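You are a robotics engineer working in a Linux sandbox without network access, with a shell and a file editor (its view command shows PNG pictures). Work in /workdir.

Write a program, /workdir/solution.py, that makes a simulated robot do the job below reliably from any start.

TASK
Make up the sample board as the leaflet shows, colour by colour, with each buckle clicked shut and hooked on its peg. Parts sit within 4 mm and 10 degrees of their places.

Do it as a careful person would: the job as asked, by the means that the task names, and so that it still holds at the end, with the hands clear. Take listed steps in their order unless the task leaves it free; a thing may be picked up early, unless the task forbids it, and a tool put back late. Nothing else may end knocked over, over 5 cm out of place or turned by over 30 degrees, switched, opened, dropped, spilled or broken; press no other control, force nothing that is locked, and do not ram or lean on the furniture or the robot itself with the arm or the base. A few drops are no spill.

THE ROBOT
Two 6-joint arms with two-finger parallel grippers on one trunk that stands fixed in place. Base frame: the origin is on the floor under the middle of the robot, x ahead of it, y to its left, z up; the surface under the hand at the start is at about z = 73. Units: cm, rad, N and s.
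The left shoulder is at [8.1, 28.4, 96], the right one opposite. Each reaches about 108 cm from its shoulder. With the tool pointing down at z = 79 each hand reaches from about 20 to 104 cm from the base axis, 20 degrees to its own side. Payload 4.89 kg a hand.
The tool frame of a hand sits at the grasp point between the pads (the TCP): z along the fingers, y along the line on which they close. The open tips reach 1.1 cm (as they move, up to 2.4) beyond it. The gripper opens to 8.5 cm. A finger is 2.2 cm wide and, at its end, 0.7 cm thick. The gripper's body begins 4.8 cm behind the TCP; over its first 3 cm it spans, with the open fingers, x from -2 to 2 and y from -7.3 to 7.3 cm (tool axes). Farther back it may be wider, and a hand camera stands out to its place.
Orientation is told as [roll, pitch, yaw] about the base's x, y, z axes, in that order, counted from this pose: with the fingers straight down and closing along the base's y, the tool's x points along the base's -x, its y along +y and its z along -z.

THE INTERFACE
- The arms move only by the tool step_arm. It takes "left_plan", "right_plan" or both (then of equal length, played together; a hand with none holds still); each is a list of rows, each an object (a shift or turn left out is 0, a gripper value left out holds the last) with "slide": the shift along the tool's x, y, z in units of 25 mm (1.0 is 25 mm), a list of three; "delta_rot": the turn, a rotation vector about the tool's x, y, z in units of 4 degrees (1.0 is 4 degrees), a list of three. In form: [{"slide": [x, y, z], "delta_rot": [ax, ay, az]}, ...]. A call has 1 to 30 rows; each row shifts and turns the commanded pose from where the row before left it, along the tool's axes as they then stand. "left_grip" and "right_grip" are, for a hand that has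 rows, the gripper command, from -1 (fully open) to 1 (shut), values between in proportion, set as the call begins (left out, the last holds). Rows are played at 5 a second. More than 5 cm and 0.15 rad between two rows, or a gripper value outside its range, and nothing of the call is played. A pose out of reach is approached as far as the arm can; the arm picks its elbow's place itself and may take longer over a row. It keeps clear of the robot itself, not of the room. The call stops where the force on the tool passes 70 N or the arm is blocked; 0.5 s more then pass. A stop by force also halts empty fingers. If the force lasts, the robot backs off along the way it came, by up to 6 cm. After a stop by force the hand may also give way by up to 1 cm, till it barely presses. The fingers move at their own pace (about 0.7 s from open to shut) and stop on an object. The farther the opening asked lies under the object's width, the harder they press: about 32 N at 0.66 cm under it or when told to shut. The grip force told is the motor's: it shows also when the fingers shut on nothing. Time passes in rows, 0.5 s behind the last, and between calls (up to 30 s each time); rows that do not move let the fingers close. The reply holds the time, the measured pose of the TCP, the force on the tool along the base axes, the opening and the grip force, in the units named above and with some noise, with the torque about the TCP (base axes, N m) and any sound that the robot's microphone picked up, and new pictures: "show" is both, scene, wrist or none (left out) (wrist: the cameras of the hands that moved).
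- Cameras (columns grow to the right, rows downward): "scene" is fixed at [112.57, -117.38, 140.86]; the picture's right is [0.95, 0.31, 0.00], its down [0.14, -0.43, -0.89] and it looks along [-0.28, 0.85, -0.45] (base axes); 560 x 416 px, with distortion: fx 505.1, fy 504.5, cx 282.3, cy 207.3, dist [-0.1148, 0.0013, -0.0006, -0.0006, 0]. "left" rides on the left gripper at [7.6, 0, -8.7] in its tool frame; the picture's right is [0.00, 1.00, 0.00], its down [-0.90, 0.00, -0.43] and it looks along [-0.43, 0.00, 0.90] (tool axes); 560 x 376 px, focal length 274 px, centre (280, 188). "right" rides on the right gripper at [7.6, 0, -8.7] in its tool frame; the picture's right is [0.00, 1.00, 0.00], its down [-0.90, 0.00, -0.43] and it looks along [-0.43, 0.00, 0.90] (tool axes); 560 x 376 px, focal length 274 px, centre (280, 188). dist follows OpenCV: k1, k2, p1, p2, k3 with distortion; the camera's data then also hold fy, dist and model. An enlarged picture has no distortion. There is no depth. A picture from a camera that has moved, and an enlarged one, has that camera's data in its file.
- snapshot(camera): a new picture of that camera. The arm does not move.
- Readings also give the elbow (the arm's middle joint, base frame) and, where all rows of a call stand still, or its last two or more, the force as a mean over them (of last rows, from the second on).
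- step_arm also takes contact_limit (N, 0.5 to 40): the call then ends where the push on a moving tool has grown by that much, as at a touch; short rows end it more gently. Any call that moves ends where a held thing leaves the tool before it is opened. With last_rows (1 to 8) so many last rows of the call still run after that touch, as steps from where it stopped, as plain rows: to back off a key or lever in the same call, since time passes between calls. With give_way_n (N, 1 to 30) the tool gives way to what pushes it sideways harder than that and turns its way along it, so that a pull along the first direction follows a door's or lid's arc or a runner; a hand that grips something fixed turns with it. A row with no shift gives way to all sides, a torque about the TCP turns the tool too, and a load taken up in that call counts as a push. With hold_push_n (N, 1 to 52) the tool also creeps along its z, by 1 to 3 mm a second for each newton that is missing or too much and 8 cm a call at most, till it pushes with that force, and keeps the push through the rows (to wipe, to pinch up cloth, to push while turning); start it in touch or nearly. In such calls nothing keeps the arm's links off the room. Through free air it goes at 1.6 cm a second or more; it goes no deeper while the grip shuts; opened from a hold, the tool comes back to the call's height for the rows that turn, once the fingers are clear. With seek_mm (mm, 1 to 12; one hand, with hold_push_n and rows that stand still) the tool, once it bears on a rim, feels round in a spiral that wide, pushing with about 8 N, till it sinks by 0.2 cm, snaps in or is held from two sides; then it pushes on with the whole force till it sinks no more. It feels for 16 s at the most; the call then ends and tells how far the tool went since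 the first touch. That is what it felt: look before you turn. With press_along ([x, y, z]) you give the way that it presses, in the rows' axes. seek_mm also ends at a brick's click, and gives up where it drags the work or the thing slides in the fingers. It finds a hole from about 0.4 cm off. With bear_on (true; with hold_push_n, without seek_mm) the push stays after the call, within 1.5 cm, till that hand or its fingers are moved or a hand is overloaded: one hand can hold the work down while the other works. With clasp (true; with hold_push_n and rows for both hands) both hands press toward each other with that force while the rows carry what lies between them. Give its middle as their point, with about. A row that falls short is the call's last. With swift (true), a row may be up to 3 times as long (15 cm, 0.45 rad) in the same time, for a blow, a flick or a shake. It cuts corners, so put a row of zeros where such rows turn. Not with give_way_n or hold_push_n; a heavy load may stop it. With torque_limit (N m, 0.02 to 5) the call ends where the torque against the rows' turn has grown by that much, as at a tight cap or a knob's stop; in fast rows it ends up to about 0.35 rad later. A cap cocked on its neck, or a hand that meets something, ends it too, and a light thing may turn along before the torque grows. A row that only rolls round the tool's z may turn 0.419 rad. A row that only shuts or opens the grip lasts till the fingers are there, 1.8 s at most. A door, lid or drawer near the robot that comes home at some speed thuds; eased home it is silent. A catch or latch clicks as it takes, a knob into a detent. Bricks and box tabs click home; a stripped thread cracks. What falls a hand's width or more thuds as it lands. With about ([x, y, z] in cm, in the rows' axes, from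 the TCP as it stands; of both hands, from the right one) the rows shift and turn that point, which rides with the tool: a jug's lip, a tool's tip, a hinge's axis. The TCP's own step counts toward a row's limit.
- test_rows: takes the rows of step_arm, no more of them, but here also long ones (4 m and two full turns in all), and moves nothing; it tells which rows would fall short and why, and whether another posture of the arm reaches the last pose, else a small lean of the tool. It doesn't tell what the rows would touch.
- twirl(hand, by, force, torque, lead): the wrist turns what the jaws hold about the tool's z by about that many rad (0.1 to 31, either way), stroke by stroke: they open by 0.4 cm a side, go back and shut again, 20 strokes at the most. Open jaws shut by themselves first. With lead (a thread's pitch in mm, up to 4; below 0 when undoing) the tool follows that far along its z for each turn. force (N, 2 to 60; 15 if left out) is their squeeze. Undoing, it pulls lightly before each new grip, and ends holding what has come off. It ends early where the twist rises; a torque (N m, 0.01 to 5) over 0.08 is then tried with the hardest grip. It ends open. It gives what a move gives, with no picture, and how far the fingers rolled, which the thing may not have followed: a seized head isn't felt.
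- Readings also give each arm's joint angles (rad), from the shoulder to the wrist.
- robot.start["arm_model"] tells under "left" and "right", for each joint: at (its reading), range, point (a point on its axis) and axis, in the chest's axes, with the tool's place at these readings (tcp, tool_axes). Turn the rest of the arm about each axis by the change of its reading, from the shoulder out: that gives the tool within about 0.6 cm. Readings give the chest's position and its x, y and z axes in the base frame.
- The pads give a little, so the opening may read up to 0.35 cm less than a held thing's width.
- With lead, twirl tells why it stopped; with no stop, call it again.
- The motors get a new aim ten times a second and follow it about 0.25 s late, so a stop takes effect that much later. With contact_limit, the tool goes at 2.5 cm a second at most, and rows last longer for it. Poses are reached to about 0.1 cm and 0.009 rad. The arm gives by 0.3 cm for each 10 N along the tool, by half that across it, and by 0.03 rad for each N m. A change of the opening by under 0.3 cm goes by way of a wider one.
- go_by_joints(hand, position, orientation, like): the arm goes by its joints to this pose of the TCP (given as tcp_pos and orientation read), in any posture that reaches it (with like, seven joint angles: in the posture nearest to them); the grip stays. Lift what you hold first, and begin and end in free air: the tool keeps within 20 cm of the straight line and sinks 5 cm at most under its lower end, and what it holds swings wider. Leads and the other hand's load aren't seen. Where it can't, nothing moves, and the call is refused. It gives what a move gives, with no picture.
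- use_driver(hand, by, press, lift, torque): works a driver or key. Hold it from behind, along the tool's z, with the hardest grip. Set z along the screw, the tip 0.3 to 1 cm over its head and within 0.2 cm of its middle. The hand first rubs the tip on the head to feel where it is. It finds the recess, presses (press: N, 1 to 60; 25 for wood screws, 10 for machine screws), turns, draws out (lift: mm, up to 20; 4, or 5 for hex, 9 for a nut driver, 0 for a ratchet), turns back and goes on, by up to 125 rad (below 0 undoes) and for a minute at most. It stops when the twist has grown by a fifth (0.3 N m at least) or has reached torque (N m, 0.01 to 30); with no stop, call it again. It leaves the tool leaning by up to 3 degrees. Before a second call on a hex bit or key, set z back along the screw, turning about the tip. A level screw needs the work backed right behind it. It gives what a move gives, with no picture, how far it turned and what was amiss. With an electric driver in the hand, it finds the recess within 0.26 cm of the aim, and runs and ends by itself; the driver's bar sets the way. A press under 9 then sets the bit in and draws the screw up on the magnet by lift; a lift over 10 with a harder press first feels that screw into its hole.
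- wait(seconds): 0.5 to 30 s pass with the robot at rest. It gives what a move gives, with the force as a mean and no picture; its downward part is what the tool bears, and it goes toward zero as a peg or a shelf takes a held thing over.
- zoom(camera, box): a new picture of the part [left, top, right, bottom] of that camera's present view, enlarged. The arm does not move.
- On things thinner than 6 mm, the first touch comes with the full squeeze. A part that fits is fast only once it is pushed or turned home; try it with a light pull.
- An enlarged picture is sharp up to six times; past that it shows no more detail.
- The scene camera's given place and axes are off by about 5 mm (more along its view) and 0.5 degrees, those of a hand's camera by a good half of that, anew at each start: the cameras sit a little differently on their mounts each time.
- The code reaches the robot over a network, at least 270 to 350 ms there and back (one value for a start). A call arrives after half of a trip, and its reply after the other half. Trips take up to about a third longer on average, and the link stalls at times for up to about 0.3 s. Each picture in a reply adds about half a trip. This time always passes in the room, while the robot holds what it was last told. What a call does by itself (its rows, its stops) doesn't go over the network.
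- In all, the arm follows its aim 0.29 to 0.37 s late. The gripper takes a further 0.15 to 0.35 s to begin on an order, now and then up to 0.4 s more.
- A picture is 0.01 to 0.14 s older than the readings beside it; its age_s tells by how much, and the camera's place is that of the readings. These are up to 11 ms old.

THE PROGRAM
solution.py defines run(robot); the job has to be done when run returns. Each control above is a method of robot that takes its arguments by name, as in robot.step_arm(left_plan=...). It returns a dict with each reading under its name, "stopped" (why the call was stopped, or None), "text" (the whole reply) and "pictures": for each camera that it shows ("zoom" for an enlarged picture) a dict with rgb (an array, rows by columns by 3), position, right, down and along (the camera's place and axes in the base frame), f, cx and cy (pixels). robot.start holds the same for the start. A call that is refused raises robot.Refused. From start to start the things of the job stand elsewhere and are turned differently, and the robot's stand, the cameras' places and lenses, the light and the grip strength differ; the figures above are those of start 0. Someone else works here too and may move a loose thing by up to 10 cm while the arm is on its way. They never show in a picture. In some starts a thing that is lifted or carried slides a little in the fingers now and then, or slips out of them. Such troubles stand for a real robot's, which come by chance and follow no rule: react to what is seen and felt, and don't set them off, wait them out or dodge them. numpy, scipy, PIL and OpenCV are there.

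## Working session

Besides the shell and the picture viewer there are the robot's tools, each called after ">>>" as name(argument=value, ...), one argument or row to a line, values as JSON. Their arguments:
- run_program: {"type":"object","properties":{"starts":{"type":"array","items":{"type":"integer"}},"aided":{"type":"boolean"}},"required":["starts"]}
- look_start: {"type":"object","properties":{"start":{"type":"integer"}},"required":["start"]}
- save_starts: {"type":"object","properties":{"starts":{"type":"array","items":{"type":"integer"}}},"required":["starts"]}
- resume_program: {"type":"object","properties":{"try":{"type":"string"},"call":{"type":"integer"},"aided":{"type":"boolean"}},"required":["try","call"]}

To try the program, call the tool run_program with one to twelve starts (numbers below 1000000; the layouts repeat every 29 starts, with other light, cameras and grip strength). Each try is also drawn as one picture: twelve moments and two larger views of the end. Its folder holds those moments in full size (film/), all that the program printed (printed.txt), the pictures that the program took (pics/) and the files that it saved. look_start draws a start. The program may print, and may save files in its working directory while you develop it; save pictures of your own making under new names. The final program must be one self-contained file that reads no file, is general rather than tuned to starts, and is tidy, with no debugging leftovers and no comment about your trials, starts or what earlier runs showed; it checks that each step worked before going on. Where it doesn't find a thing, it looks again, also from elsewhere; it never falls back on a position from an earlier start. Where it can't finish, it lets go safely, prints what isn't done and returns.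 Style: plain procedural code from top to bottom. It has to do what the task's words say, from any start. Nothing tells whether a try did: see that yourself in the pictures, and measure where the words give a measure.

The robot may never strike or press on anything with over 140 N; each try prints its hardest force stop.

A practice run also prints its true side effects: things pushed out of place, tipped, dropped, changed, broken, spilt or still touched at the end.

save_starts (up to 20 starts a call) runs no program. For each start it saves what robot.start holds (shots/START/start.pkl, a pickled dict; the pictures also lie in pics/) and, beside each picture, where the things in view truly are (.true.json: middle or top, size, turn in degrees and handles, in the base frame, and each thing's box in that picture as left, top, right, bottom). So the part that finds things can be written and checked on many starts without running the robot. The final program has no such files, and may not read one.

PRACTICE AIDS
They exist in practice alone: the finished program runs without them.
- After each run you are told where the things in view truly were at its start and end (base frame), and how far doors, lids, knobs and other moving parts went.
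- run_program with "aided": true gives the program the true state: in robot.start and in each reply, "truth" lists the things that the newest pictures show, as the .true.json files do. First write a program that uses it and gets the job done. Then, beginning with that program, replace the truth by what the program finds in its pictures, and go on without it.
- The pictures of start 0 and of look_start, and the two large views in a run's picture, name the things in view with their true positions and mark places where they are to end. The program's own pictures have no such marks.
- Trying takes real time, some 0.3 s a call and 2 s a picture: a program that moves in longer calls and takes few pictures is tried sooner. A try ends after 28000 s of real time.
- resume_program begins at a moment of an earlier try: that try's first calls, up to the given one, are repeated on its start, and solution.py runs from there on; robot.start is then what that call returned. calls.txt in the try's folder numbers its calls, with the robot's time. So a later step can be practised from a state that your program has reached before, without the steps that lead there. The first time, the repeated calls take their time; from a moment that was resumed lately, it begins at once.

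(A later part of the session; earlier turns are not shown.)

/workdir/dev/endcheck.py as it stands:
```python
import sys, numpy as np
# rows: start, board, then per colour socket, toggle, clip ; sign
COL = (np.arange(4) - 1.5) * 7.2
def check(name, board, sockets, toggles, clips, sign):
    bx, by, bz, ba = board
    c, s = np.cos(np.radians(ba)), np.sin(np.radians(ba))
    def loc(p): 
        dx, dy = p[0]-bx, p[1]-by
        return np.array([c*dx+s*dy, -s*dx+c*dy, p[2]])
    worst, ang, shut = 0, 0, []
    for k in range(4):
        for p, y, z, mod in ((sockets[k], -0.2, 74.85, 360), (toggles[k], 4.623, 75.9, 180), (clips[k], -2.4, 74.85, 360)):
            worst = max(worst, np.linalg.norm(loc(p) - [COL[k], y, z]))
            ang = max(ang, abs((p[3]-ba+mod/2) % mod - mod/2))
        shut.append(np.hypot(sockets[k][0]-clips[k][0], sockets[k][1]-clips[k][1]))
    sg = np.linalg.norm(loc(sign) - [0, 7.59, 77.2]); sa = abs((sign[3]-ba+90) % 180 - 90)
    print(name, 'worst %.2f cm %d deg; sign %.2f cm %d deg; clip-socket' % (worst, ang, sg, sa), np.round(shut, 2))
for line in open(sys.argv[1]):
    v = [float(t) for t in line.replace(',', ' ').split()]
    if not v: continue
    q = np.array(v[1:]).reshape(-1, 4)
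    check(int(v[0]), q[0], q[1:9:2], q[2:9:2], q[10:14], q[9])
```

View /tmp/a.png

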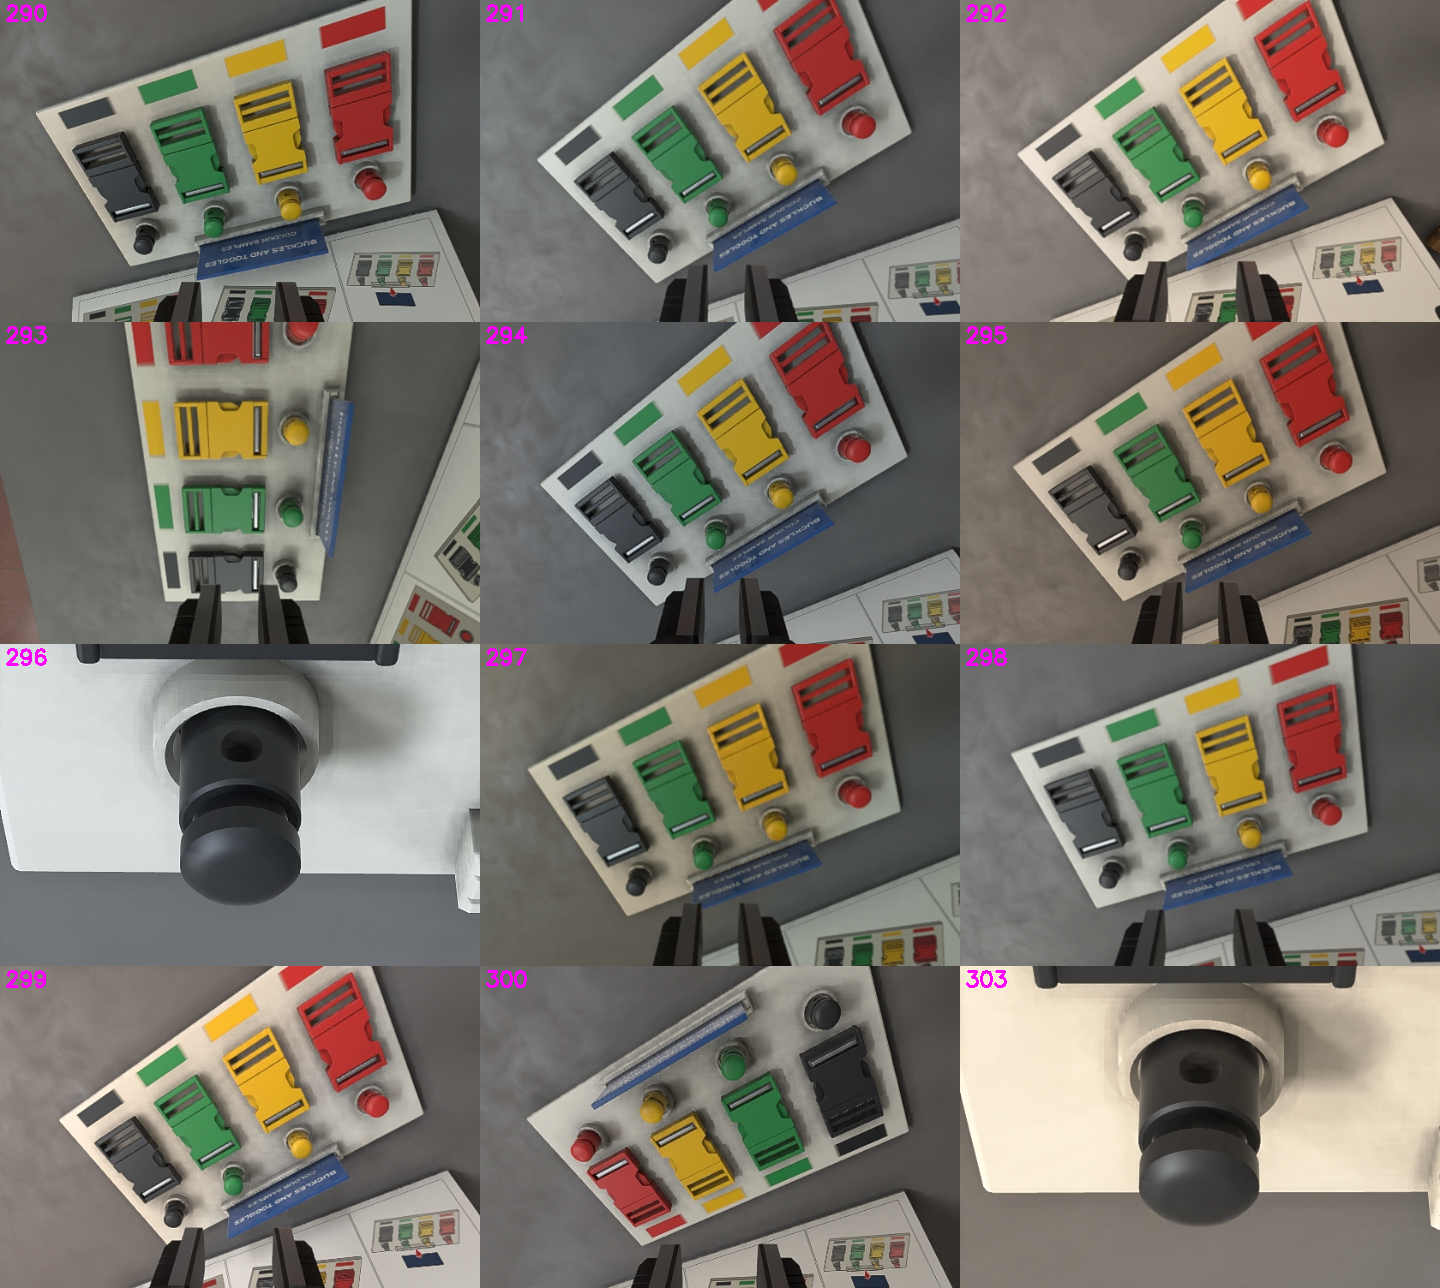

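>>> run_program(
  starts=[301,302,304,305,306,307,308,309,311,317,318,310],
  aided=false,
)

```text
start 301: the program ran to its end; ended at 946 s after 424 calls; force stops 0; side effects: none; picture: runs/023_start301/film.png
truly, at the start (base frame, cm): sample board middle [85.0, -5.0, 74.2], turned -46.0 degrees; red buckle socket middle [110.9, -26.7, 73.6], turned -16.0 degrees; red cord toggle middle [101.7, -15.8, 74.7], turned 136.0 degrees; yellow buckle socket middle [71.4, 18.2, 73.6], turned -29.0 degrees; yellow cord toggle middle [80.3, -24.4, 74.7], turned -56.0 degrees; green buckle socket middle [107.6, -19.3, 73.6], turned -50.0 degrees; green cord toggle middle [74.0, -16.8, 74.7], turned -35.0 degrees; black buckle socket middle [64.5, 22.0, 73.6], turned -23.0 degrees; black cord toggle middle [69.8, -13.7, 74.7], turned 131.0 degrees; blue sign middle [78.6, 25.4, 76.5], turned 0.0 degrees; red buckle clip middle [65.3, 7.0, 73.6], turned -48.0 degrees; yellow buckle clip middle [97.4, -24.1, 73.6], turned -38.0 degrees; green buckle clip middle [60.4, -7.8, 73.6], turned -46.0 degrees; black buckle clip middle [94.9, -34.1, 73.6], turned -73.0 degrees; sign rest middle [78.6, 25.4, 73.7], turned 0.0 degrees; green webbing roll middle [84.4, 38.4, 76.7], turned 45.0 degrees
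truly, at the end (base frame, cm): sample board middle [85.2, -4.8, 74.2], turned -46.0 degrees; red buckle socket middle [77.6, 2.9, 74.8], turned -46.0 degrees; red cord toggle middle [81.0, 6.2, 75.9], turned 134.0 degrees; yellow buckle socket middle [82.6, -2.3, 74.9], turned -46.0 degrees; yellow cord toggle middle [86.0, 0.9, 75.9], turned -47.0 degrees; green buckle socket middle [87.6, -7.5, 74.9], turned -46.0 degrees; green cord toggle middle [91.0, -4.2, 75.9], turned -47.0 degrees; black buckle socket middle [92.5, -12.7, 74.9], turned -46.0 degrees; black cord toggle middle [96.0, -9.5, 75.9], turned 134.0 degrees; blue sign middle [90.7, 0.5, 77.2], turned -46.0 degrees; red buckle clip middle [76.0, 1.3, 74.8], turned -46.0 degrees; yellow buckle clip middle [81.0, -3.8, 74.9], turned -46.0 degrees; green buckle clip middle [85.9, -9.0, 74.9], turned -46.0 degrees; black buckle clip middle [90.9, -14.3, 74.9], turned -46.0 degrees
the black clip is not where it should be
The board is made up.

start 302: the program ran to its end; ended at 1601 s after 811 calls; force stops 0; side effects: none; picture: runs/023_start302/film.png
truly, at the start (base frame, cm): sample board middle [83.8, -14.9, 74.2], turned -41.0 degrees; red buckle socket middle [111.3, -33.3, 73.6], turned -16.0 degrees; red cord toggle middle [62.2, -10.8, 74.7], turned -129.0 degrees; yellow buckle socket middle [68.0, 6.1, 73.6], turned -44.0 degrees; yellow cord toggle middle [92.8, -50.6, 74.7], turned 41.0 degrees; green buckle socket middle [108.0, -23.4, 73.6], turned -58.0 degrees; green cord toggle middle [69.8, -20.0, 74.7], turned 113.0 degrees; black buckle socket middle [56.4, 7.2, 73.6], turned -36.0 degrees; black cord toggle middle [77.4, -33.4, 74.7], turned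 -162.0 degrees; blue sign middle [68.0, 19.6, 76.5], turned -1.0 degrees; red buckle clip middle [64.3, -1.3, 73.6], turned -41.0 degrees; yellow buckle clip middle [99.2, -30.4, 73.6], turned -42.0 degrees; green buckle clip middle [55.0, -5.8, 73.6], turned -39.0 degrees; black buckle clip middle [90.1, -40.6, 73.6], turned -44.0 degrees; sign rest middle [68.0, 19.6, 73.7], turned -1.0 degrees; green webbing roll middle [84.4, 31.3, 76.7], turned 45.0 degrees
truly, at the end (base frame, cm): sample board middle [84.1, -14.6, 74.2], turned -42.0 degrees; red buckle socket middle [75.9, -7.7, 74.8], turned -41.0 degrees; red cord toggle middle [79.0, -4.0, 75.9], turned 138.0 degrees; yellow buckle socket middle [81.3, -12.4, 74.8], turned -42.0 degrees; yellow cord toggle middle [84.5, -8.8, 75.9], turned 139.0 degrees; green buckle socket middle [86.7, -17.1, 74.9], turned -42.0 degrees; green cord toggle middle [89.8, -13.6, 75.9], turned 139.0 degrees; black buckle socket middle [92.0, -22.0, 74.9], turned -42.0 degrees; black cord toggle middle [95.2, -18.3, 75.9], turned -42.0 degrees; blue sign middle [89.1, -9.0, 77.2], turned -42.0 degrees; red buckle clip middle [74.4, -9.4, 74.8], turned -41.0 degrees; yellow buckle clip middle [79.9, -14.0, 74.8], turned -42.0 degrees; green buckle clip middle [85.2, -18.8, 74.9], turned -42.0 degrees; black buckle clip middle [90.5, -23.6, 74.9], turned -42.0 degrees
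no clear way for the right hand
the green socket does not go into its place
the green clip does not go into its place
the yellow clip is not where it should be
the green toggle does not go into its place
the blue sign does not go into its place
The board is made up.

start 304: the program ran to its end; ended at 865 s after 399 calls; force stops 0; side effects: none; picture: runs/023_start304/film.png
truly, at the start (base frame, cm): sample board middle [88.9, -11.5, 74.2], turned -47.0 degrees; red buckle socket middle [105.7, -35.6, 73.6], turned -35.0 degrees; red cord toggle middle [72.2, -28.2, 74.7], turned -55.0 degrees; yellow buckle socket middle [67.2, 2.7, 73.6], turned -21.0 degrees; yellow cord toggle middle [95.2, -50.0, 74.7], turned 85.0 degrees; green buckle socket middle [106.7, -22.4, 73.6], turned -66.0 degrees; green cord toggle middle [72.3, -14.1, 74.7], turned 94.0 degrees; black buckle socket middle [58.8, 6.4, 73.6], turned -37.0 degrees; black cord toggle middle [65.0, -22.5, 74.7], turned -165.0 degrees; blue sign middle [73.9, 21.3, 76.5], turned 33.0 degrees; red buckle clip middle [66.2, -11.6, 73.6], turned -63.0 degrees; yellow buckle clip middle [99.5, -29.4, 73.6], turned -31.0 degrees; green buckle clip middle [60.4, -4.2, 73.6], turned -75.0 degrees; black buckle clip middle [90.3, -38.2, 73.6], turned -46.0 degrees; sign rest middle [73.9, 21.3, 73.7], turned 33.0 degrees; green webbing roll middle [84.4, 31.3, 76.7], turned 45.0 degrees
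truly, at the end (base frame, cm): sample board middle [89.2, -11.2, 74.2], turned -48.0 degrees; red buckle socket middle [81.8, -3.5, 74.8], turned -47.0 degrees; red cord toggle middle [85.4, -0.1, 75.9], turned -49.0 degrees; yellow buckle socket middle [86.7, -8.7, 74.8], turned -48.0 degrees; yellow cord toggle middle [90.2, -5.5, 75.9], turned 132.0 degrees; green buckle socket middle [91.5, -14.1, 74.9], turned -48.0 degrees; green cord toggle middle [95.1, -10.8, 75.9], turned 132.0 degrees; black buckle socket middle [96.3, -19.3, 74.9], turned -47.0 degrees; black cord toggle middle [99.9, -16.1, 75.9], turned 132.0 degrees; blue sign middle [94.8, -6.1, 77.2], turned -48.0 degrees; red buckle clip middle [80.2, -5.0, 74.8], turned -47.0 degrees; yellow buckle clip middle [85.0, -10.2, 74.8], turned -48.0 degrees; green buckle clip middle [89.9, -15.5, 74.9], turned -48.0 degrees; black buckle clip middle [94.7, -20.8, 74.9], turned -47.0 degrees
the red toggle is not where it should be
The board is made up.

start 305: the program ran to its end; ended at 819 s after 370 calls; force stops 0; side effects: none; picture: runs/023_start305/film.png
truly, at the start (base frame, cm): sample board middle [80.3, -10.6, 74.2], turned -60.0 degrees; red buckle socket middle [103.2, -36.9, 73.6], turned -38.0 degrees; red cord toggle middle [86.4, -40.4, 74.7], turned -123.0 degrees; yellow buckle socket middle [69.4, 15.7, 73.6], turned -56.0 degrees; yellow cord toggle middle [69.8, -23.7, 74.7], turned -156.0 degrees; green buckle socket middle [101.9, -21.1, 73.6], turned -33.0 degrees; green cord toggle middle [49.3, 8.5, 74.7], turned -122.0 degrees; black buckle socket middle [60.4, 13.5, 73.6], turned -27.0 degrees; black cord toggle middle [50.8, -7.5,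 74.7], turned -52.0 degrees; blue sign middle [64.2, 23.6, 76.5], turned 3.0 degrees; red buckle clip middle [62.2, 4.3, 73.6], turned -60.0 degrees; yellow buckle clip middle [96.6, -27.9, 73.6], turned -36.0 degrees; green buckle clip middle [52.7, -0.5, 73.6], turned -64.0 degrees; black buckle clip middle [88.3, -33.3, 73.6], turned -68.0 degrees; sign rest middle [64.2, 23.6, 73.7], turned 3.0 degrees; green webbing roll middle [80.8, 34.8, 76.7], turned 45.0 degrees
truly, at the end (base frame, cm): sample board middle [80.5, -10.5, 74.2], turned -60.0 degrees; red buckle socket middle [74.9, -1.2, 74.9], turned -60.0 degrees; red cord toggle middle [79.0, 1.1, 75.9], turned -59.0 degrees; yellow buckle socket middle [78.6, -7.5, 74.9], turned -60.0 degrees; yellow cord toggle middle [82.6, -5.1, 75.9], turned 121.0 degrees; green buckle socket middle [82.2, -13.7, 74.9], turned -60.0 degrees; green cord toggle middle [86.3, -11.3, 75.9], turned 120.0 degrees; black buckle socket middle [85.7, -19.9, 74.9], turned -60.0 degrees; black cord toggle middle [89.9, -17.6, 75.9], turned -61.0 degrees; blue sign middle [87.1, -6.8, 77.2], turned -60.0 degrees; red buckle clip middle [73.0, -2.4, 74.9], turned -60.0 degrees; yellow buckle clip middle [76.7, -8.7, 74.9], turned -60.0 degrees; green buckle clip middle [80.2, -14.9, 74.9], turned -60.0 degrees; black buckle clip middle [83.8, -21.0, 74.9], turned -60.0 degrees
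The board is made up.

start 306: the program ran to its end; ended at 1085 s after 486 calls; force stops 0; side effects: none; picture: runs/023_start306/film.png
truly, at the start (base frame, cm): sample board middle [80.0, -9.8, 74.2], turned 140.0 degrees; red buckle socket middle [98.2, -38.7, 73.6], turned -19.0 degrees; red cord toggle middle [64.3, 2.7, 74.7], turned -29.0 degrees; yellow buckle socket middle [70.0, 10.3, 73.6], turned -68.0 degrees; yellow cord toggle middle [95.6, -20.8, 74.7], turned 71.0 degrees; green buckle socket middle [100.3, -25.1, 73.6], turned -39.0 degrees; green cord toggle middle [78.7, -27.1, 74.7], turned -50.0 degrees; black buckle socket middle [51.1, 8.6, 73.6], turned -33.0 degrees; black cord toggle middle [49.8, -7.9, 74.7], turned 131.0 degrees; blue sign middle [59.0, 18.6, 76.5], turned 22.0 degrees; red buckle clip middle [58.0, -11.3, 73.6], turned -70.0 degrees; yellow buckle clip middle [92.5, -32.1, 73.6], turned -33.0 degrees; green buckle clip middle [56.4, -0.5, 73.6], turned -50.0 degrees; black buckle clip middle [73.5, -34.7, 73.6], turned -69.0 degrees; sign rest middle [59.0, 18.6, 73.7], turned 22.0 degrees; green webbing roll middle [77.3, 31.3, 76.7], turned 45.0 degrees
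truly, at the end (base frame, cm): sample board middle [79.9, -10.0, 74.2], turned 141.0 degrees; red buckle socket middle [88.4, -16.7, 74.9], turned 141.0 degrees; red cord toggle middle [85.3, -20.3, 75.9], turned -40.0 degrees; yellow buckle socket middle [82.7, -12.1, 74.9], turned 141.0 degrees; yellow cord toggle middle [79.7, -15.8, 75.9], turned -39.0 degrees; green buckle socket middle [77.1, -7.5, 74.9], turned 141.0 degrees; green cord toggle middle [74.2, -11.2, 75.9], turned 140.0 degrees; black buckle socket middle [71.5, -3.0, 74.8], turned 141.0 degrees; black cord toggle middle [68.6, -6.7, 75.9], turned -41.0 degrees; blue sign middle [75.1, -15.9, 77.2], turned 141.0 degrees; red buckle clip middle [89.8, -15.0, 74.9], turned 141.0 degrees; yellow buckle clip middle [84.2, -10.4, 74.9], turned 141.0 degrees; green buckle clip middle [78.6, -5.8, 74.9], turned 141.0 degrees; black buckle clip middle [72.9, -1.3, 74.8], turned 141.0 degrees
the blue sign does not go into its place
The board is made up.

start 307: the program ran to its end; ended at 1027 s after 469 calls; force stops 0; side effects: none; picture: runs/023_start307/film.png
truly, at the start (base frame, cm): sample board middle [87.0, -13.2, 74.2], turned -129.0 degrees; red buckle socket middle [108.6, -27.0, 73.6], turned -62.0 degrees; red cord toggle middle [66.0, -12.5, 74.7], turned 53.0 degrees; yellow buckle socket middle [71.9, 15.0, 73.6], turned -52.0 degrees; yellow cord toggle middle [99.8, -34.2, 74.7], turned -135.0 degrees; green buckle socket middle [104.3, -21.1, 73.6], turned -39.0 degrees; green cord toggle middle [85.0, 7.2, 74.7], turned -77.0 degrees; black buckle socket middle [62.8, 20.3, 73.6], turned -48.0 degrees; black cord toggle middle [56.5, -0.4,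 74.7], turned 86.0 degrees; blue sign middle [71.8, 29.1, 76.5], turned 53.0 degrees; red buckle clip middle [65.9, -4.9, 73.6], turned -47.0 degrees; yellow buckle clip middle [97.7, -25.1, 73.6], turned -50.0 degrees; green buckle clip middle [62.4, 4.0, 73.6], turned -38.0 degrees; black buckle clip middle [90.2, -34.4, 73.6], turned -76.0 degrees; sign rest middle [71.8, 29.1, 73.7], turned 53.0 degrees; green webbing roll middle [84.4, 38.4, 76.7], turned 45.0 degrees
truly, at the end (base frame, cm): sample board middle [87.2, -13.3, 74.2], turned -129.0 degrees; red buckle socket middle [94.0, -4.9, 74.8], turned -130.0 degrees; red cord toggle middle [97.6, -7.9, 75.9], turned 51.0 degrees; yellow buckle socket middle [89.4, -10.4, 74.9], turned -129.0 degrees; yellow cord toggle middle [93.0, -13.5, 75.9], turned -128.0 degrees; green buckle socket middle [84.8, -16.0, 74.9], turned -129.0 degrees; green cord toggle middle [88.5, -19.0, 75.9], turned -130.0 degrees; black buckle socket middle [80.2, -21.6, 74.9], turned -129.0 degrees; black cord toggle middle [83.9, -24.6, 75.9], turned 51.0 degrees; blue sign middle [93.0, -18.2, 77.2], turned -129.0 degrees; red buckle clip middle [92.3, -3.4, 74.8], turned -130.0 degrees; yellow buckle clip middle [87.6, -9.0, 74.9], turned -129.0 degrees; green buckle clip middle [83.1, -14.6, 74.9], turned -129.0 degrees; black buckle clip middle [78.5, -20.2, 74.9], turned -129.0 degrees
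the blue sign does not go into its place
The board is made up.

start 308: the program ran to its end; ended at 972 s after 424 calls; force stops 0; side effects: none; picture: runs/023_start308/film.png
truly, at the start (base frame, cm): sample board middle [84.5, -4.4, 74.2], turned -43.0 degrees; red buckle socket middle [105.1, -35.5, 73.6], turned -21.0 degrees; red cord toggle middle [67.3, -13.4, 74.7], turned -130.0 degrees; yellow buckle socket middle [69.0, 12.8, 73.6], turned -38.0 degrees; yellow cord toggle middle [63.1, -6.2, 74.7], turned 109.0 degrees; green buckle socket middle [106.1, -16.7, 73.6], turned -25.0 degrees; green cord toggle middle [85.2, -24.3, 74.7], turned -152.0 degrees; black buckle socket middle [53.8, 9.6, 73.6], turned -43.0 degrees; black cord toggle middle [50.4, 2.1, 74.7], turned -180.0 degrees; blue sign middle [70.4, 29.4, 76.5], turned 0.0 degrees; red buckle clip middle [62.4, 6.4, 73.6], turned -45.0 degrees; yellow buckle clip middle [100.2, -23.3, 73.6], turned -47.0 degrees; green buckle clip middle [57.7, -0.3, 73.6], turned -38.0 degrees; black buckle clip middle [93.7, -35.8, 73.6], turned -53.0 degrees; sign rest middle [70.4, 29.4, 73.7], turned 0.0 degrees; green webbing roll middle [84.4, 38.4, 76.7], turned 45.0 degrees
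truly, at the end (base frame, cm): sample board middle [84.7, -4.2, 74.2], turned -43.0 degrees; red buckle socket middle [76.7, 3.0, 74.9], turned -43.0 degrees; red cord toggle middle [79.9, 6.5, 75.9], turned 137.0 degrees; yellow buckle socket middle [82.0, -1.9, 74.9], turned -43.0 degrees; yellow cord toggle middle [85.2, 1.7, 75.9], turned -45.0 degrees; green buckle socket middle [87.2, -6.7, 74.9], turned -43.0 degrees; green cord toggle middle [90.4, -3.3, 75.9], turned -44.0 degrees; black buckle socket middle [92.5, -11.8, 74.9], turned -43.0 degrees; black cord toggle middle [95.7, -8.2, 75.9], turned 136.0 degrees; blue sign middle [89.9, 1.3, 77.2], turned -43.0 degrees; red buckle clip middle [75.2, 1.4, 74.9], turned -43.0 degrees; yellow buckle clip middle [80.5, -3.5, 74.9], turned -43.0 degrees; green buckle clip middle [85.7, -8.4, 74.9], turned -43.0 degrees; black buckle clip middle [91.0, -13.4, 74.9], turned -43.0 degrees
The board is made up.

start 309: the program ran to its end; ended at 997 s after 472 calls; force stops 0; side effects: none; picture: runs/023_start309/film.png
truly, at the start (base frame, cm): sample board middle [87.7, -12.4, 74.2], turned -86.0 degrees; red buckle socket middle [86.6, -44.2, 73.6], turned -82.0 degrees; red cord toggle middle [66.6, -29.8, 74.7], turned 124.0 degrees; yellow buckle socket middle [94.1, 8.0, 73.6], turned -103.0 degrees; yellow cord toggle middle [73.9, -23.7, 74.7], turned 4.0 degrees; green buckle socket middle [95.8, -39.3, 73.6], turned -91.0 degrees; green cord toggle middle [73.2, -8.1, 74.7], turned -34.0 degrees; black buckle socket middle [78.9, 20.9, 73.6], turned -84.0 degrees; black cord toggle middle [65.5, -6.9, 74.7], turned -180.0 degrees; blue sign middle [93.4, 16.0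, 76.5], turned -28.0 degrees; red buckle clip middle [69.5, -1.4, 73.6], turned -80.0 degrees; yellow buckle clip middle [82.5, -35.4, 73.6], turned -105.0 degrees; green buckle clip middle [77.7, 10.2, 73.6], turned -62.0 degrees; black buckle clip middle [72.7, -42.5, 73.6], turned -107.0 degrees
truly, at the end (base frame, cm): sample board middle [86.0, -13.1, 74.2], turned -86.0 degrees; red buckle socket middle [85.1, -2.3, 74.9], turned -86.0 degrees; red cord toggle middle [89.9, -1.9, 75.9], turned -87.0 degrees; yellow buckle socket middle [85.6, -9.6, 74.8], turned -86.0 degrees; yellow cord toggle middle [90.3, -9.1, 75.9], turned -86.0 degrees; green buckle socket middle [86.0, -16.6, 74.9], turned -87.0 degrees; green cord toggle middle [90.8, -16.4, 75.9], turned -87.0 degrees; black buckle socket middle [86.5, -23.8, 74.9], turned -87.0 degrees; black cord toggle middle [91.3, -23.6, 75.9], turned 94.0 degrees; blue sign middle [93.5, -12.6, 77.2], turned -86.0 degrees; red buckle clip middle [82.9, -2.4, 74.9], turned -86.0 degrees; yellow buckle clip middle [83.3, -9.7, 74.8], turned -86.0 degrees; green buckle clip middle [83.8, -16.8, 74.9], turned -87.0 degrees; black buckle clip middle [84.3, -24.0, 74.9], turned -87.0 degrees
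stopped in row 15 (right hand): the held thing left the tool; the commanded pose is now the measured one
the red toggle has slipped out of the fingers
The board is made up.

start 311: the program ran to its end; ended at 1117 s after 526 calls; force stops 0; side effects: none; picture: runs/023_start311/film.png
truly, at the start (base frame, cm): sample board middle [75.1, 53.4, 74.2], turned 11.0 degrees; red buckle socket middle [105.4, 46.2, 73.6], turned 27.0 degrees; red cord toggle middle [96.3, 30.8, 74.7], turned 135.0 degrees; yellow buckle socket middle [53.5, 58.6, 73.6], turned -5.0 degrees; yellow cord toggle middle [99.2, 53.1, 74.7], turned -92.0 degrees; green buckle socket middle [98.0, 61.9, 73.6], turned 14.0 degrees; green cord toggle middle [55.5, 31.4, 74.7], turned 6.0 degrees; black buckle socket middle [41.0, 44.2, 73.6], turned 18.0 degrees; black cord toggle middle [55.5, 39.2, 74.7], turned 146.0 degrees; blue sign middle [40.2, 65.8, 76.5], turned 76.0 degrees; red buckle clip middle [50.3, 47.5, 73.6], turned -14.0 degrees; yellow buckle clip middle [86.7, 35.3, 73.6], turned 3.0 degrees; green buckle clip middle [45.8, 34.5, 73.6], turned 18.0 degrees; black buckle clip middle [96.8, 43.1, 73.6], turned -43.0 degrees; sign rest middle [40.2, 65.8, 73.7], turned 76.0 degrees; green webbing roll middle [42.5, 81.8, 76.7], turned 90.0 degrees
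truly, at the end (base frame, cm): sample board middle [75.1, 53.8, 74.2], turned 11.0 degrees; red buckle socket middle [64.6, 51.6, 74.8], turned 12.0 degrees; red cord toggle middle [63.6, 56.3, 75.9], turned 11.0 degrees; yellow buckle socket middle [71.7, 52.9, 74.9], turned 12.0 degrees; yellow cord toggle middle [70.6, 57.6, 75.9], turned 10.0 degrees; green buckle socket middle [78.7, 54.3, 74.9], turned 11.0 degrees; green cord toggle middle [77.7, 59.0, 75.9], turned -170.0 degrees; black buckle socket middle [85.7, 55.8, 74.8], turned 11.0 degrees; black cord toggle middle [84.8, 60.5, 75.9], turned 11.0 degrees; blue sign middle [73.6, 61.2, 77.2], turned 11.0 degrees; red buckle clip middle [65.1, 49.4, 74.8], turned 12.0 degrees; yellow buckle clip middle [72.1, 50.7, 74.9], turned 12.0 degrees; green buckle clip middle [79.1, 52.1, 74.9], turned 11.0 degrees; black buckle clip middle [86.1, 53.6, 74.8], turned 11.0 degrees; sign rest middle [40.2, 65.8, 73.7], turned 76.0 degrees
the green toggle does not go into its place
The board is made up.

start 317: the program ran to its end; ended at 899 s after 434 calls; force stops 0; side effects: none; picture: runs/023_start317/film.png
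truly, at the start (base frame, cm): sample board middle [84.0, -10.3, 74.2], turned -43.0 degrees; red buckle socket middle [96.8, -39.5, 73.6], turned -52.0 degrees; red cord toggle middle [82.4, -31.7, 74.7], turned 51.0 degrees; yellow buckle socket middle [69.0, 16.9, 73.6], turned -69.0 degrees; yellow cord toggle middle [103.3, -35.2, 74.7], turned 112.0 degrees; green buckle socket middle [108.2, -19.8, 73.6], turned -45.0 degrees; green cord toggle middle [63.4, -15.6, 74.7], turned 62.0 degrees; black buckle socket middle [61.7, 21.7, 73.6], turned -36.0 degrees; black cord toggle middle [48.3, 7.3, 74.7], turned -67.0 degrees; blue sign middle [78.3, 28.4, 76.5], turned -1.0 degrees; red buckle clip middle [65.0, 6.5, 73.6], turned -68.0 degrees; yellow buckle clip middle [99.9, -23.2, 73.6], turned -32.0 degrees; green buckle clip middle [59.5, -6.7, 73.6], turned -42.0 degrees; black buckle clip middle [92.8, -32.2, 73.6], turned -37.0 degrees; sign rest middle [78.3, 28.4, 73.7], turned -1.0 degrees
truly, at the end (base frame, cm): sample board middle [84.4, -9.9, 74.2], turned -43.0 degrees; red buckle socket middle [76.3, -2.7, 74.8], turned -43.0 degrees; red cord toggle middle [79.5, 0.8, 75.9], turned 138.0 degrees; yellow buckle socket middle [81.6, -7.5, 74.9], turned -43.0 degrees; yellow cord toggle middle [84.8, -4.2, 75.9], turned 136.0 degrees; green buckle socket middle [86.9, -12.5, 74.9], turned -43.0 degrees; green cord toggle middle [90.1, -9.0, 75.9], turned -42.0 degrees; black buckle socket middle [92.1, -17.4, 74.8], turned -43.0 degrees; black cord toggle middle [95.4, -13.9, 75.9], turned -44.0 degrees; blue sign middle [89.6, -4.4, 77.2], turned -43.0 degrees; red buckle clip middle [74.8, -4.3, 74.8], turned -43.0 degrees; yellow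 buckle clip middle [80.1, -9.2, 74.9], turned -43.0 degrees; green buckle clip middle [85.4, -14.2, 74.9], turned -43.0 degrees; black buckle clip middle [90.6, -19.0, 74.8], turned -43.0 degrees
The board is made up.

start 318: the program ran to its end; ended at 1067 s after 479 calls; force stops 0; side effects: none; picture: runs/023_start318/film.png
truly, at the start (base frame, cm): sample board middle [79.3, -13.1, 74.2], turned 143.0 degrees; red buckle socket middle [107.6, -24.8, 73.6], turned -35.0 degrees; red cord toggle middle [95.5, -39.8, 74.7], turned -36.0 degrees; yellow buckle socket middle [72.0, 11.1, 73.6], turned -59.0 degrees; yellow cord toggle middle [73.2, -26.2, 74.7], turned 134.0 degrees; green buckle socket middle [104.2, -18.2, 73.6], turned -40.0 degrees; green cord toggle middle [67.9, -25.2, 74.7], turned -62.0 degrees; black buckle socket middle [57.0, 17.9, 73.6], turned -34.0 degrees; black cord toggle middle [52.6, 13.0, 74.7], turned 14.0 degrees; blue sign middle [72.1, 22.3, 76.5], turned 20.0 degrees; red buckle clip middle [61.6, 3.7, 73.6], turned -47.0 degrees; yellow buckle clip middle [96.4, -26.0, 73.6], turned -41.0 degrees; green buckle clip middle [50.3, -2.9, 73.6], turned -57.0 degrees; black buckle clip middle [85.5, -40.7, 73.6], turned -58.0 degrees; sign rest middle [72.1, 22.3, 73.7], turned 20.0 degrees; green webbing roll middle [80.8, 34.9, 76.7], turned 45.0 degrees
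truly, at the end (base frame, cm): sample board middle [79.1, -13.4, 74.2], turned 143.0 degrees; red buckle socket middle [87.9, -19.7, 74.8], turned 143.0 degrees; red cord toggle middle [84.9, -23.6, 75.9], turned -37.0 degrees; yellow buckle socket middle [82.1, -15.4, 74.9], turned 143.0 degrees; yellow cord toggle middle [79.2, -19.3, 75.9], turned -36.0 degrees; green buckle socket middle [76.3, -11.1, 74.8], turned 143.0 degrees; green cord toggle middle [73.4, -14.9, 75.9], turned 142.0 degrees; black buckle socket middle [70.6, -6.8, 74.9], turned 143.0 degrees; black cord toggle middle [67.6, -10.5, 75.9], turned -36.0 degrees; blue sign middle [74.4, -19.4, 77.2], turned -37.0 degrees; red buckle clip middle [89.2, -18.0, 74.8], turned 143.0 degrees; yellow buckle clip middle [83.4, -13.7, 74.9], turned 143.0 degrees; green buckle clip middle [77.6, -9.3, 74.8], turned 143.0 degrees; black buckle clip middle [71.9, -5.0, 74.9], turned 143.0 degrees
The board is made up.

start 310: the program ran to its end; ended at 1090 s after 504 calls; force stops 0; side effects: none; picture: runs/023_start310/film.png
truly, at the start (base frame, cm): sample board middle [87.2, -6.4, 74.2], turned -54.0 degrees; red buckle socket middle [106.8, -29.9, 73.6], turned -65.0 degrees; red cord toggle middle [63.9, -15.2, 74.7], turned 174.0 degrees; yellow buckle socket middle [74.1, 16.0, 73.6], turned -82.0 degrees; yellow cord toggle middle [88.2, -34.5, 74.7], turned -36.0 degrees; green buckle socket middle [105.1, -18.3, 73.6], turned -40.0 degrees; green cord toggle middle [64.4, 16.3, 74.7], turned -180.0 degrees; black buckle socket middle [60.3, 10.3, 73.6], turned -20.0 degrees; black cord toggle middle [77.1, -22.4, 74.7], turned 159.0 degrees; blue sign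 middle [74.0, 27.8, 76.5], turned 42.0 degrees; red buckle clip middle [67.0, 5.9, 73.6], turned -56.0 degrees; yellow buckle clip middle [98.2, -26.1, 73.6], turned -49.0 degrees; green buckle clip middle [54.1, -1.1, 73.6], turned -55.0 degrees; black buckle clip middle [83.6, -30.0, 73.6], turned -64.0 degrees; sign rest middle [74.0, 27.8, 73.7], turned 42.0 degrees; green webbing roll middle [84.4, 38.4, 76.7], turned 45.0 degrees
truly, at the end (base frame, cm): sample board middle [87.3, -6.3, 74.2], turned -54.0 degrees; red buckle socket middle [80.9, 2.3, 74.9], turned -54.0 degrees; red cord toggle middle [84.7, 5.1, 75.9], turned -55.0 degrees; yellow buckle socket middle [85.1, -3.4, 74.9], turned -54.0 degrees; yellow cord toggle middle [88.9, -0.7, 75.9], turned -56.0 degrees; green buckle socket middle [89.4, -9.3, 74.9], turned -54.0 degrees; green cord toggle middle [93.1, -6.5, 75.9], turned 123.0 degrees; black buckle socket middle [93.6, -15.1, 74.8], turned -54.0 degrees; black cord toggle middle [97.4, -12.3, 75.9], turned 126.0 degrees; blue sign middle [93.5, -1.9, 77.2], turned -54.0 degrees; red buckle clip middle [79.1, 1.0, 74.9], turned -54.0 degrees; yellow buckle clip middle [83.3, -4.7, 74.9], turned -54.0 degrees; green buckle clip middle [87.6, -10.7, 74.9], turned -54.0 degrees; black buckle clip middle [91.8, -16.4, 74.9], turned -54.0 degrees
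the red socket does not go into its place
the green clip does not go into its place
The board is made up.
```

```bash
cd /workdir && ls -la /tmp/*.png | tail -20; ls runs | head -20; ls runs/001*/pics | head -40
```

```text
-rw-r--r-- 1 agent agent 2492183 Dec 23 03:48 /tmp/a.png
-rw-r--r-- 1 agent agent 1382566 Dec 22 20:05 /tmp/b.png
002_start1
004_start4
005_start4
006_start1
007_start1
008_start1
009_start1
010_start1
010_start10
010_start12
010_start17
010_start19
010_start3
011_start0
011_start13
011_start16
011_start19
012_start0
012_start13
012_start16ls: cannot access 'runs/001*/pics': No such file or directory
```

```bash
cd /workdir && cat > /tmp/chk/023.txt <<'EOF'
301 85.2,-4.8,74.2,-46 77.6,2.9,74.8,-46 81.0,6.2,75.9,134 82.6,-2.3,74.9,-46 86.0,0.9,75.9,-47 87.6,-7.5,74.9,-46 91.0,-4.2,75.9,-47 92.5,-12.7,74.9,-46 96.0,-9.5,75.9,134 90.7,0.5,77.2,-46 76.0,1.3,74.8,-46 81.0,-3.8,74.9,-46 85.9,-9.0,74.9,-46 90.9,-14.3,74.9,-46
302 84.1,-14.6,74.2,-42 75.9,-7.7,74.8,-41 79.0,-4.0,75.9,138 81.3,-12.4,74.8,-42 84.5,-8.8,75.9,139 86.7,-17.1,74.9,-42 89.8,-13.6,75.9,139 92.0,-22.0,74.9,-42 95.2,-18.3,75.9,-42 89.1,-9.0,77.2,-42 74.4,-9.4,74.8,-41 79.9,-14.0,74.8,-42 85.2,-18.8,74.9,-42 90.5,-23.6,74.9,-42
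304 89.2,-11.2,74.2,-48 81.8,-3.5,74.8,-47 85.4,-0.1,75.9,-49 86.7,-8.7,74.8,-48 90.2,-5.5,75.9,132 91.5,-14.1,74.9,-48 95.1,-10.8,75.9,132 96.3,-19.3,74.9,-47 99.9,-16.1,75.9,132 94.8,-6.1,77.2,-48 80.2,-5.0,74.8,-47 85.0,-10.2,74.8,-48 89.9,-15.5,74.9,-48 94.7,-20.8,74.9,-47
305 80.5,-10.5,74.2,-60 74.9,-1.2,74.9,-60 79.0,1.1,75.9,-59 78.6,-7.5,74.9,-60 82.6,-5.1,75.9,121 82.2,-13.7,74.9,-60 86.3,-11.3,75.9,120 85.7,-19.9,74.9,-60 89.9,-17.6,75.9,-61 87.1,-6.8,77.2,-60 73.0,-2.4,74.9,-60 76.7,-8.7,74.9,-60 80.2,-14.9,74.9,-60 83.8,-21.0,74.9,-60
306 79.9,-10.0,74.2,141 88.4,-16.7,74.9,141 85.3,-20.3,75.9,-40 82.7,-12.1,74.9,141 79.7,-15.8,75.9,-39 77.1,-7.5,74.9,141 74.2,-11.2,75.9,140 71.5,-3.0,74.8,141 68.6,-6.7,75.9,-41 75.1,-15.9,77.2,141 89.8,-15.0,74.9,141 84.2,-10.4,74.9,141 78.6,-5.8,74.9,141 72.9,-1.3,74.8,141
307 87.2,-13.3,74.2,-129 94.0,-4.9,74.8,-130 97.6,-7.9,75.9,51 89.4,-10.4,74.9,-129 93.0,-13.5,75.9,-128 84.8,-16.0,74.9,-129 88.5,-19.0,75.9,-130 80.2,-21.6,74.9,-129 83.9,-24.6,75.9,51 93.0,-18.2,77.2,-129 92.3,-3.4,74.8,-130 87.6,-9.0,74.9,-129 83.1,-14.6,74.9,-129 78.5,-20.2,74.9,-129
308 84.7,-4.2,74.2,-43 76.7,3.0,74.9,-43 79.9,6.5,75.9,137 82.0,-1.9,74.9,-43 85.2,1.7,75.9,-45 87.2,-6.7,74.9,-43 90.4,-3.3,75.9,-44 92.5,-11.8,74.9,-43 95.7,-8.2,75.9,136 89.9,1.3,77.2,-43 75.2,1.4,74.9,-43 80.5,-3.5,74.9,-43 85.7,-8.4,74.9,-43 91.0,-13.4,74.9,-43
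309 86.0,-13.1,74.2,-86 85.1,-2.3,74.9,-86 89.9,-1.9,75.9,-87 85.6,-9.6,74.8,-86 90.3,-9.1,75.9,-86 86.0,-16.6,74.9,-87 90.8,-16.4,75.9,-87 86.5,-23.8,74.9,-87 91.3,-23.6,75.9,94 93.5,-12.6,77.2,-86 82.9,-2.4,74.9,-86 83.3,-9.7,74.8,-86 83.8,-16.8,74.9,-87 84.3,-24.0,74.9,-87
311 75.1,53.8,74.2,11 64.6,51.6,74.8,12 63.6,56.3,75.9,11 71.7,52.9,74.9,12 70.6,57.6,75.9,10 78.7,54.3,74.9,11 77.7,59.0,75.9,-170 85.7,55.8,74.8,11 84.8,60.5,75.9,11 73.6,61.2,77.2,11 65.1,49.4,74.8,12 72.1,50.7,74.9,12 79.1,52.1,74.9,11 86.1,53.6,74.8,11
317 84.4,-9.9,74.2,-43 76.3,-2.7,74.8,-43 79.5,0.8,75.9,138 81.6,-7.5,74.9,-43 84.8,-4.2,75.9,136 86.9,-12.5,74.9,-43 90.1,-9.0,75.9,-42 92.1,-17.4,74.8,-43 95.4,-13.9,75.9,-44 89.6,-4.4,77.2,-43 74.8,-4.3,74.8,-43 80.1,-9.2,74.9,-43 85.4,-14.2,74.9,-43 90.6,-19.0,74.8,-43
318 79.1,-13.4,74.2,143 87.9,-19.7,74.8,143 84.9,-23.6,75.9,-37 82.1,-15.4,74.9,143 79.2,-19.3,75.9,-36 76.3,-11.1,74.8,143 73.4,-14.9,75.9,142 70.6,-6.8,74.9,143 67.6,-10.5,75.9,-36 74.4,-19.4,77.2,-37 89.2,-18.0,74.8,143 83.4,-13.7,74.9,143 77.6,-9.3,74.8,143 71.9,-5.0,74.9,143
310 87.3,-6.3,74.2,-54 80.9,2.3,74.9,-54 84.7,5.1,75.9,-55 85.1,-3.4,74.9,-54 88.9,-0.7,75.9,-56 89.4,-9.3,74.9,-54 93.1,-6.5,75.9,123 93.6,-15.1,74.8,-54 97.4,-12.3,75.9,126 93.5,-1.9,77.2,-54 79.1,1.0,74.9,-54 83.3,-4.7,74.9,-54 87.6,-10.7,74.9,-54 91.8,-16.4,74.9,-54
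EOF
python3 dev/endcheck.py /tmp/chk/023.txt
python3 - <<'EOF'
import glob, cv2, numpy as np
ims=[]
for d in sorted(glob.glob('/workdir/runs/023_*')):
    f=sorted(glob.glob(d+'/pics/*_zoom.png'))[-1]
    im=cv2.resize(cv2.imread(f),(480,322)); cv2.putText(im,d[-3:],(5,20),0,0.7,(255,0,255),2); ims.append(im)
cv2.imwrite('/tmp/a.png',np.vstack([np.hstack(ims[i:i+3]) for i in range(0,12,3)]))
EOF
cp solution.py /tmp/solution_023.py; cat dev/log.py; cat dev/drop.py; cat dev/fl.sh
```

```text
301 worst 0.15 cm 1 deg; sign 0.05 cm 0 deg; clip-socket [2.26 2.19 2.27 2.26]
302 worst 0.26 cm 1 deg; sign 0.09 cm 0 deg; clip-socket [2.27 2.13 2.27 2.19]
304 worst 0.23 cm 1 deg; sign 0.05 cm 0 deg; clip-socket [2.19 2.27 2.13 2.19]
305 worst 0.15 cm 1 deg; sign 0.10 cm 0 deg; clip-socket [2.25 2.25 2.33 2.2 ]
306 worst 0.16 cm 2 deg; sign 0.02 cm 0 deg; clip-socket [2.2  2.27 2.27 2.2 ]
307 worst 0.20 cm 1 deg; sign 0.16 cm 0 deg; clip-socket [2.27 2.28 2.2  2.2 ]
308 worst 0.11 cm 2 deg; sign 0.06 cm 0 deg; clip-socket [2.19 2.19 2.27 2.19]
309 worst 0.13 cm 1 deg; sign 0.08 cm 0 deg; clip-socket [2.2  2.3  2.21 2.21]
311 worst 0.15 cm 1 deg; sign 0.07 cm 0 deg; clip-socket [2.26 2.24 2.24 2.24]
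317 worst 0.18 cm 1 deg; sign 0.06 cm 0 deg; clip-socket [2.19 2.27 2.27 2.19]
318 worst 0.13 cm 1 deg; sign 0.15 cm 0 deg; clip-socket [2.14 2.14 2.22 2.22]
310 worst 0.16 cm 3 deg; sign 0.09 cm 0 deg; clip-socket [2.22 2.22 2.28 2.22]
import pickle as _pk, time as _tm
_V=[]; _T={}; _L=open('log.txt','w'); _W={}
_N={(c,k):c+' '+n for c in COLOURS for k,n in (('socket','buckle socket'),('clip','buckle clip'),('toggle','cord toggle'))}; _N[SIGN]='blue sign'
np.set_printoptions(precision=2,suppress=True,linewidth=200)
def _log(*a):
    w=_W.get('w'); _L.write('%6.1f c%d v%d '%(w['reply']['clock'] if w else 0,_W.get('n',0),len(_V)-1)+' '.join(map(str,a))+'\n'); _L.flush()
def _err(part,P):
    t=_T.get(_N[part]); 
    if not t or t['_v']!=len(_V): return ''
    m=middle(part,P); return 'err %s yaw %.0f tilt %s/%.0f'%(m-t['centre'],(np.degrees(yaw_of(P))-t['yaw']+90)%180-90,t['tilt'],np.degrees(np.arccos(np.clip(P[2,2],-1,1))))
class _R:
    def __init__(s,r): s.r=r; s.start=r.start; s.Refused=r.Refused
    def __getattr__(s,k):
        def f(*a,**kw):
            _W['n']=_W.get('n',0)+1; rep=getattr(s.r,k)(*a,**kw)
            for t in rep.get('truth') or []:
                if rep.get('pictures'): _T[t['name']]=dict(t,_v=len(_V)+1)
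            heard=[l for l in rep['text'].split('\n') if 'heard' in l]
            if rep.get('stopped') or heard: _log('  !',(rep.get('stopped') or '').replace('the force on the tool changed by as much as was asked; the commanded pose now lies on the row\'s line, as far along as the tool got','touch'),*heard,[np.array(rep[h+'_contact_force']) for h in HANDS if h+'_plan' in kw])
            return rep
        return f
def _wrap(fn,after,before=None):
    f=globals()[fn]
    def g(*a,**k):
        if a and isinstance(a[0],dict) and 'robot' in a[0]: _W['w']=a[0]
        b=before(*a,**k) if before else None
        try: r=f(*a,**k)
        except Trouble as e:
            if not hasattr(e,'seen'): e.seen=1; _log('TROUBLE',fn,e)
            raise
        after(r,b,*a,**k); return r
    globals()[fn]=g
def _tv(v,b,w,*a,**k): _V.append(({**v,'truth':{k:t for k,t in _T.items() if t['_v']==len(_V)+1},'rgb':np.round(v['rgb']).astype('u1')},_pk.loads(_pk.dumps({k:x for k,x in w.items() if k!='robot' and k!='reply'}|{'reply':{k:x for k,x in w['reply'].items() if k!='pictures'}}))))
_wrap('take_view',_tv)
_S=[]
_wrap('fit_part',lambda r,*a,**k:_S.append(round(float(r[1]),2)))
_wrap('fit_board',lambda r,*a,**k:_S.append(round(float(r[1]),2)))
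_clr=lambda *a,**k:_S.clear()
_wrap('calibrate',lambda r,b,w,h,vs:_log('cal',h,round(r,3),w['board'][:2,3],np.degrees(yaw_of(w['board'])).round(2)))
_wrap('spot_leaflet',lambda r,b,*a:_log('leaflet',r[0] is not None and r[0][:2,3],round(r[1],2)))
_wrap('scan',lambda r,b,w,*a:set(w['parts'])-b and _log('scan',[name(p)+(' '+_err(p,w['parts'][p]) if p in w['last'] else '') for p in w['parts'] if p not in b]),lambda w,*a:set(w['parts']))
_wrap('confirm',lambda r,b,w,p:_log('confirm',name(p),_S,_err(p,w['parts'][p]) if p in w['parts'] else 'LOST'),_clr)
_wrap('choose',lambda r,b,w,t:_log('PLAN',r and (name(r['part']),r['hand'],'cost %.1f lean %.0f'%(r['cost'],np.degrees(np.arccos(-r['way']['tool'][2,2]))),'spot' in r and r['spot'][:2,3]),'%.1fs'%(_tm.process_time()-b)),lambda *a:_tm.process_time())
_wrap('check_part',lambda r,b,w,v,p:_log(' part',name(p),_S,'moved',(r-b)[:2,3],_err(p,r)),lambda w,v,p:(_S.clear(),w['parts'][p])[1])
_wrap('check_board',lambda r,b,w,v:_log(' board',_S,(inv(b)@w['board'])[:2,3],np.degrees(yaw_of(inv(b)@w['board'])).round(2)),lambda w,v:(_S.clear(),w['board'])[1])
_wrap('hover',lambda r,b,w,h,*a:w['held'][h] and _log(' grip',_err(w['held'][h][0],b(w,h))),lambda w,h,*a:lambda w,h:_V[-1][0]['tool']@w['held'][h][1])
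_wrap('fit_askew',lambda r,*a,**k:_S.append('A%.2f'%r[1]))
_E=[]
def _fo(r,b,w,h,poses,*a,**k): _E.append((tool_pose(w,h)-poses[-1])[:3,3])
_wrap('follow',_fo)
_wrap('settle',lambda r,b,w,h,g,*a:len(_E)>3 and _log('  settle',*a,b,*_E),lambda w,h,g,*a:(_E.clear(),(tool_pose(w,h)-g)[:3,3])[1])
def _rel(w,h):
    p,g=w['held'][h]; return (inv(w['board']@seat(p))@tool_pose(w,h)@g)[:3,3]
_wrap('fit_in',lambda r,b,w,h,*a:_log(' fit_in',r,_rel(w,h)))
_wrap('push_in',lambda r,b,w,h,*a:_log(' push_in',r,_rel(w,h),np.array(w['reply'][h+'_contact_force'])))
_wrap('check_seat',lambda r,b,w,v,p:p in w['parts'] and _log('SEATED' if seated(w,p) else 'UNSEATED',name(p),(inv(w['board']@seat(p))@w['parts'][p])[:2,3],np.degrees(yaw_of(inv(w['board']@seat(p))@w['parts'][p])).round(1)))
_wrap('pinch_plan',lambda r,b,w,c,y:_log('PINCH',c,r[0],'y %.2f lean %.0f'%(y,np.degrees(np.arccos(-r[1][2,2])))))
_wrap('set_fingers',lambda r,b,w,h,o:(o==0 and 0 or 7<o<7.5) and _log('  fingers',r,w['reply'][h+'_finger_force'],np.array(w['reply'][h+'_contact_force'])))
_wrap('lower_in',lambda r,b,w,h,g:r>0.3 and _log('  lower',round(r,2)))
_wrap('inspect',lambda r,b,w:_log('INSPECT',_S[-13:],[name(p) for p in w['unsure']]),_clr)
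_wrap('hand_over',lambda r,b,w,h:_log('HANDOVER to',r,tool_pose(w,r)[:3,3]))
_wrap('draw_board',lambda r,b,w:gap(b,w['board'])[0]>0 and _log('DRAWN',(w['board']-b)[:2,3],np.degrees(yaw_of(inv(b)@w['board'])).round(1)),lambda w:w['board'])
for _f in ('pinch','pick','seat_part','put_down','advance','get_ready','refind_board'): _wrap(_f,lambda *a,**k:None)
def _final():
    b=_T.get('sample board'); out=[]
    if not b: return out
    B=standing(*b['centre'][:2],TABLE+BOARD_HEIGHT,np.radians(b['yaw']))
    for p in PARTS:
        t=_T.get(_N[p])
        if t: out.append('\n%s %s yaw %.0f tilt %s'%(name(p),apply(inv(B),t['centre'])-middle(p,seat(p)),(t['yaw']-b['yaw']+90)%180-90,t['tilt']))
    return out
_run=run
def run(robot):
    try: _run(_R(robot))
    finally:
        _log('END',*_final()); _pk.dump({'views':_V,'truth':_T},open('views.pkl','wb'))
_DROPS=DROPS
_travel=travel
def travel(world,hand,goal):
    h=world['held'][hand]
    if h and _DROPS.get(h[0]):
        frac=_DROPS[h[0]].pop(0)
        if not world['held'][other(hand)]: park(world,other(hand))
        P=[tool_pose(world,hand)]+route(world,hand,goal); k=max(1,int(len(P)*frac))
        follow(world,hand,P[1:k])
        Q=[tool_pose(world,hand)]+P[k:k+2]; Q=[Q[0]]+line(Q[0],Q[-1],1.5)[:3]
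        step_arm(world,hand,[row_between(a,b) for a,b in zip(Q,Q[1:])],**{hand+'_grip':float(np.clip(1-(opening_of(world,hand)+0.8)/4.27,-1,1))})
        step_arm(world,hand,[{}]*5); set_fingers(world,hand,0); _log('DROP',name(h[0]),tool_pose(world,hand)[:3,3])
        raise Trouble('test drop')
    _travel(world,hand,goal)
def due(world):
    return [p for p in _DROPS if not seated(world,p) and world['tries'][p]<TRIES][:1]
def inspect(world): pass
#!/bin/sh
grep -v "settle\| touch\| board \[0.[6-9]" /workdir/runs/$1/log.txt | sed 's/np.float64//g; s/  */ /g'
```

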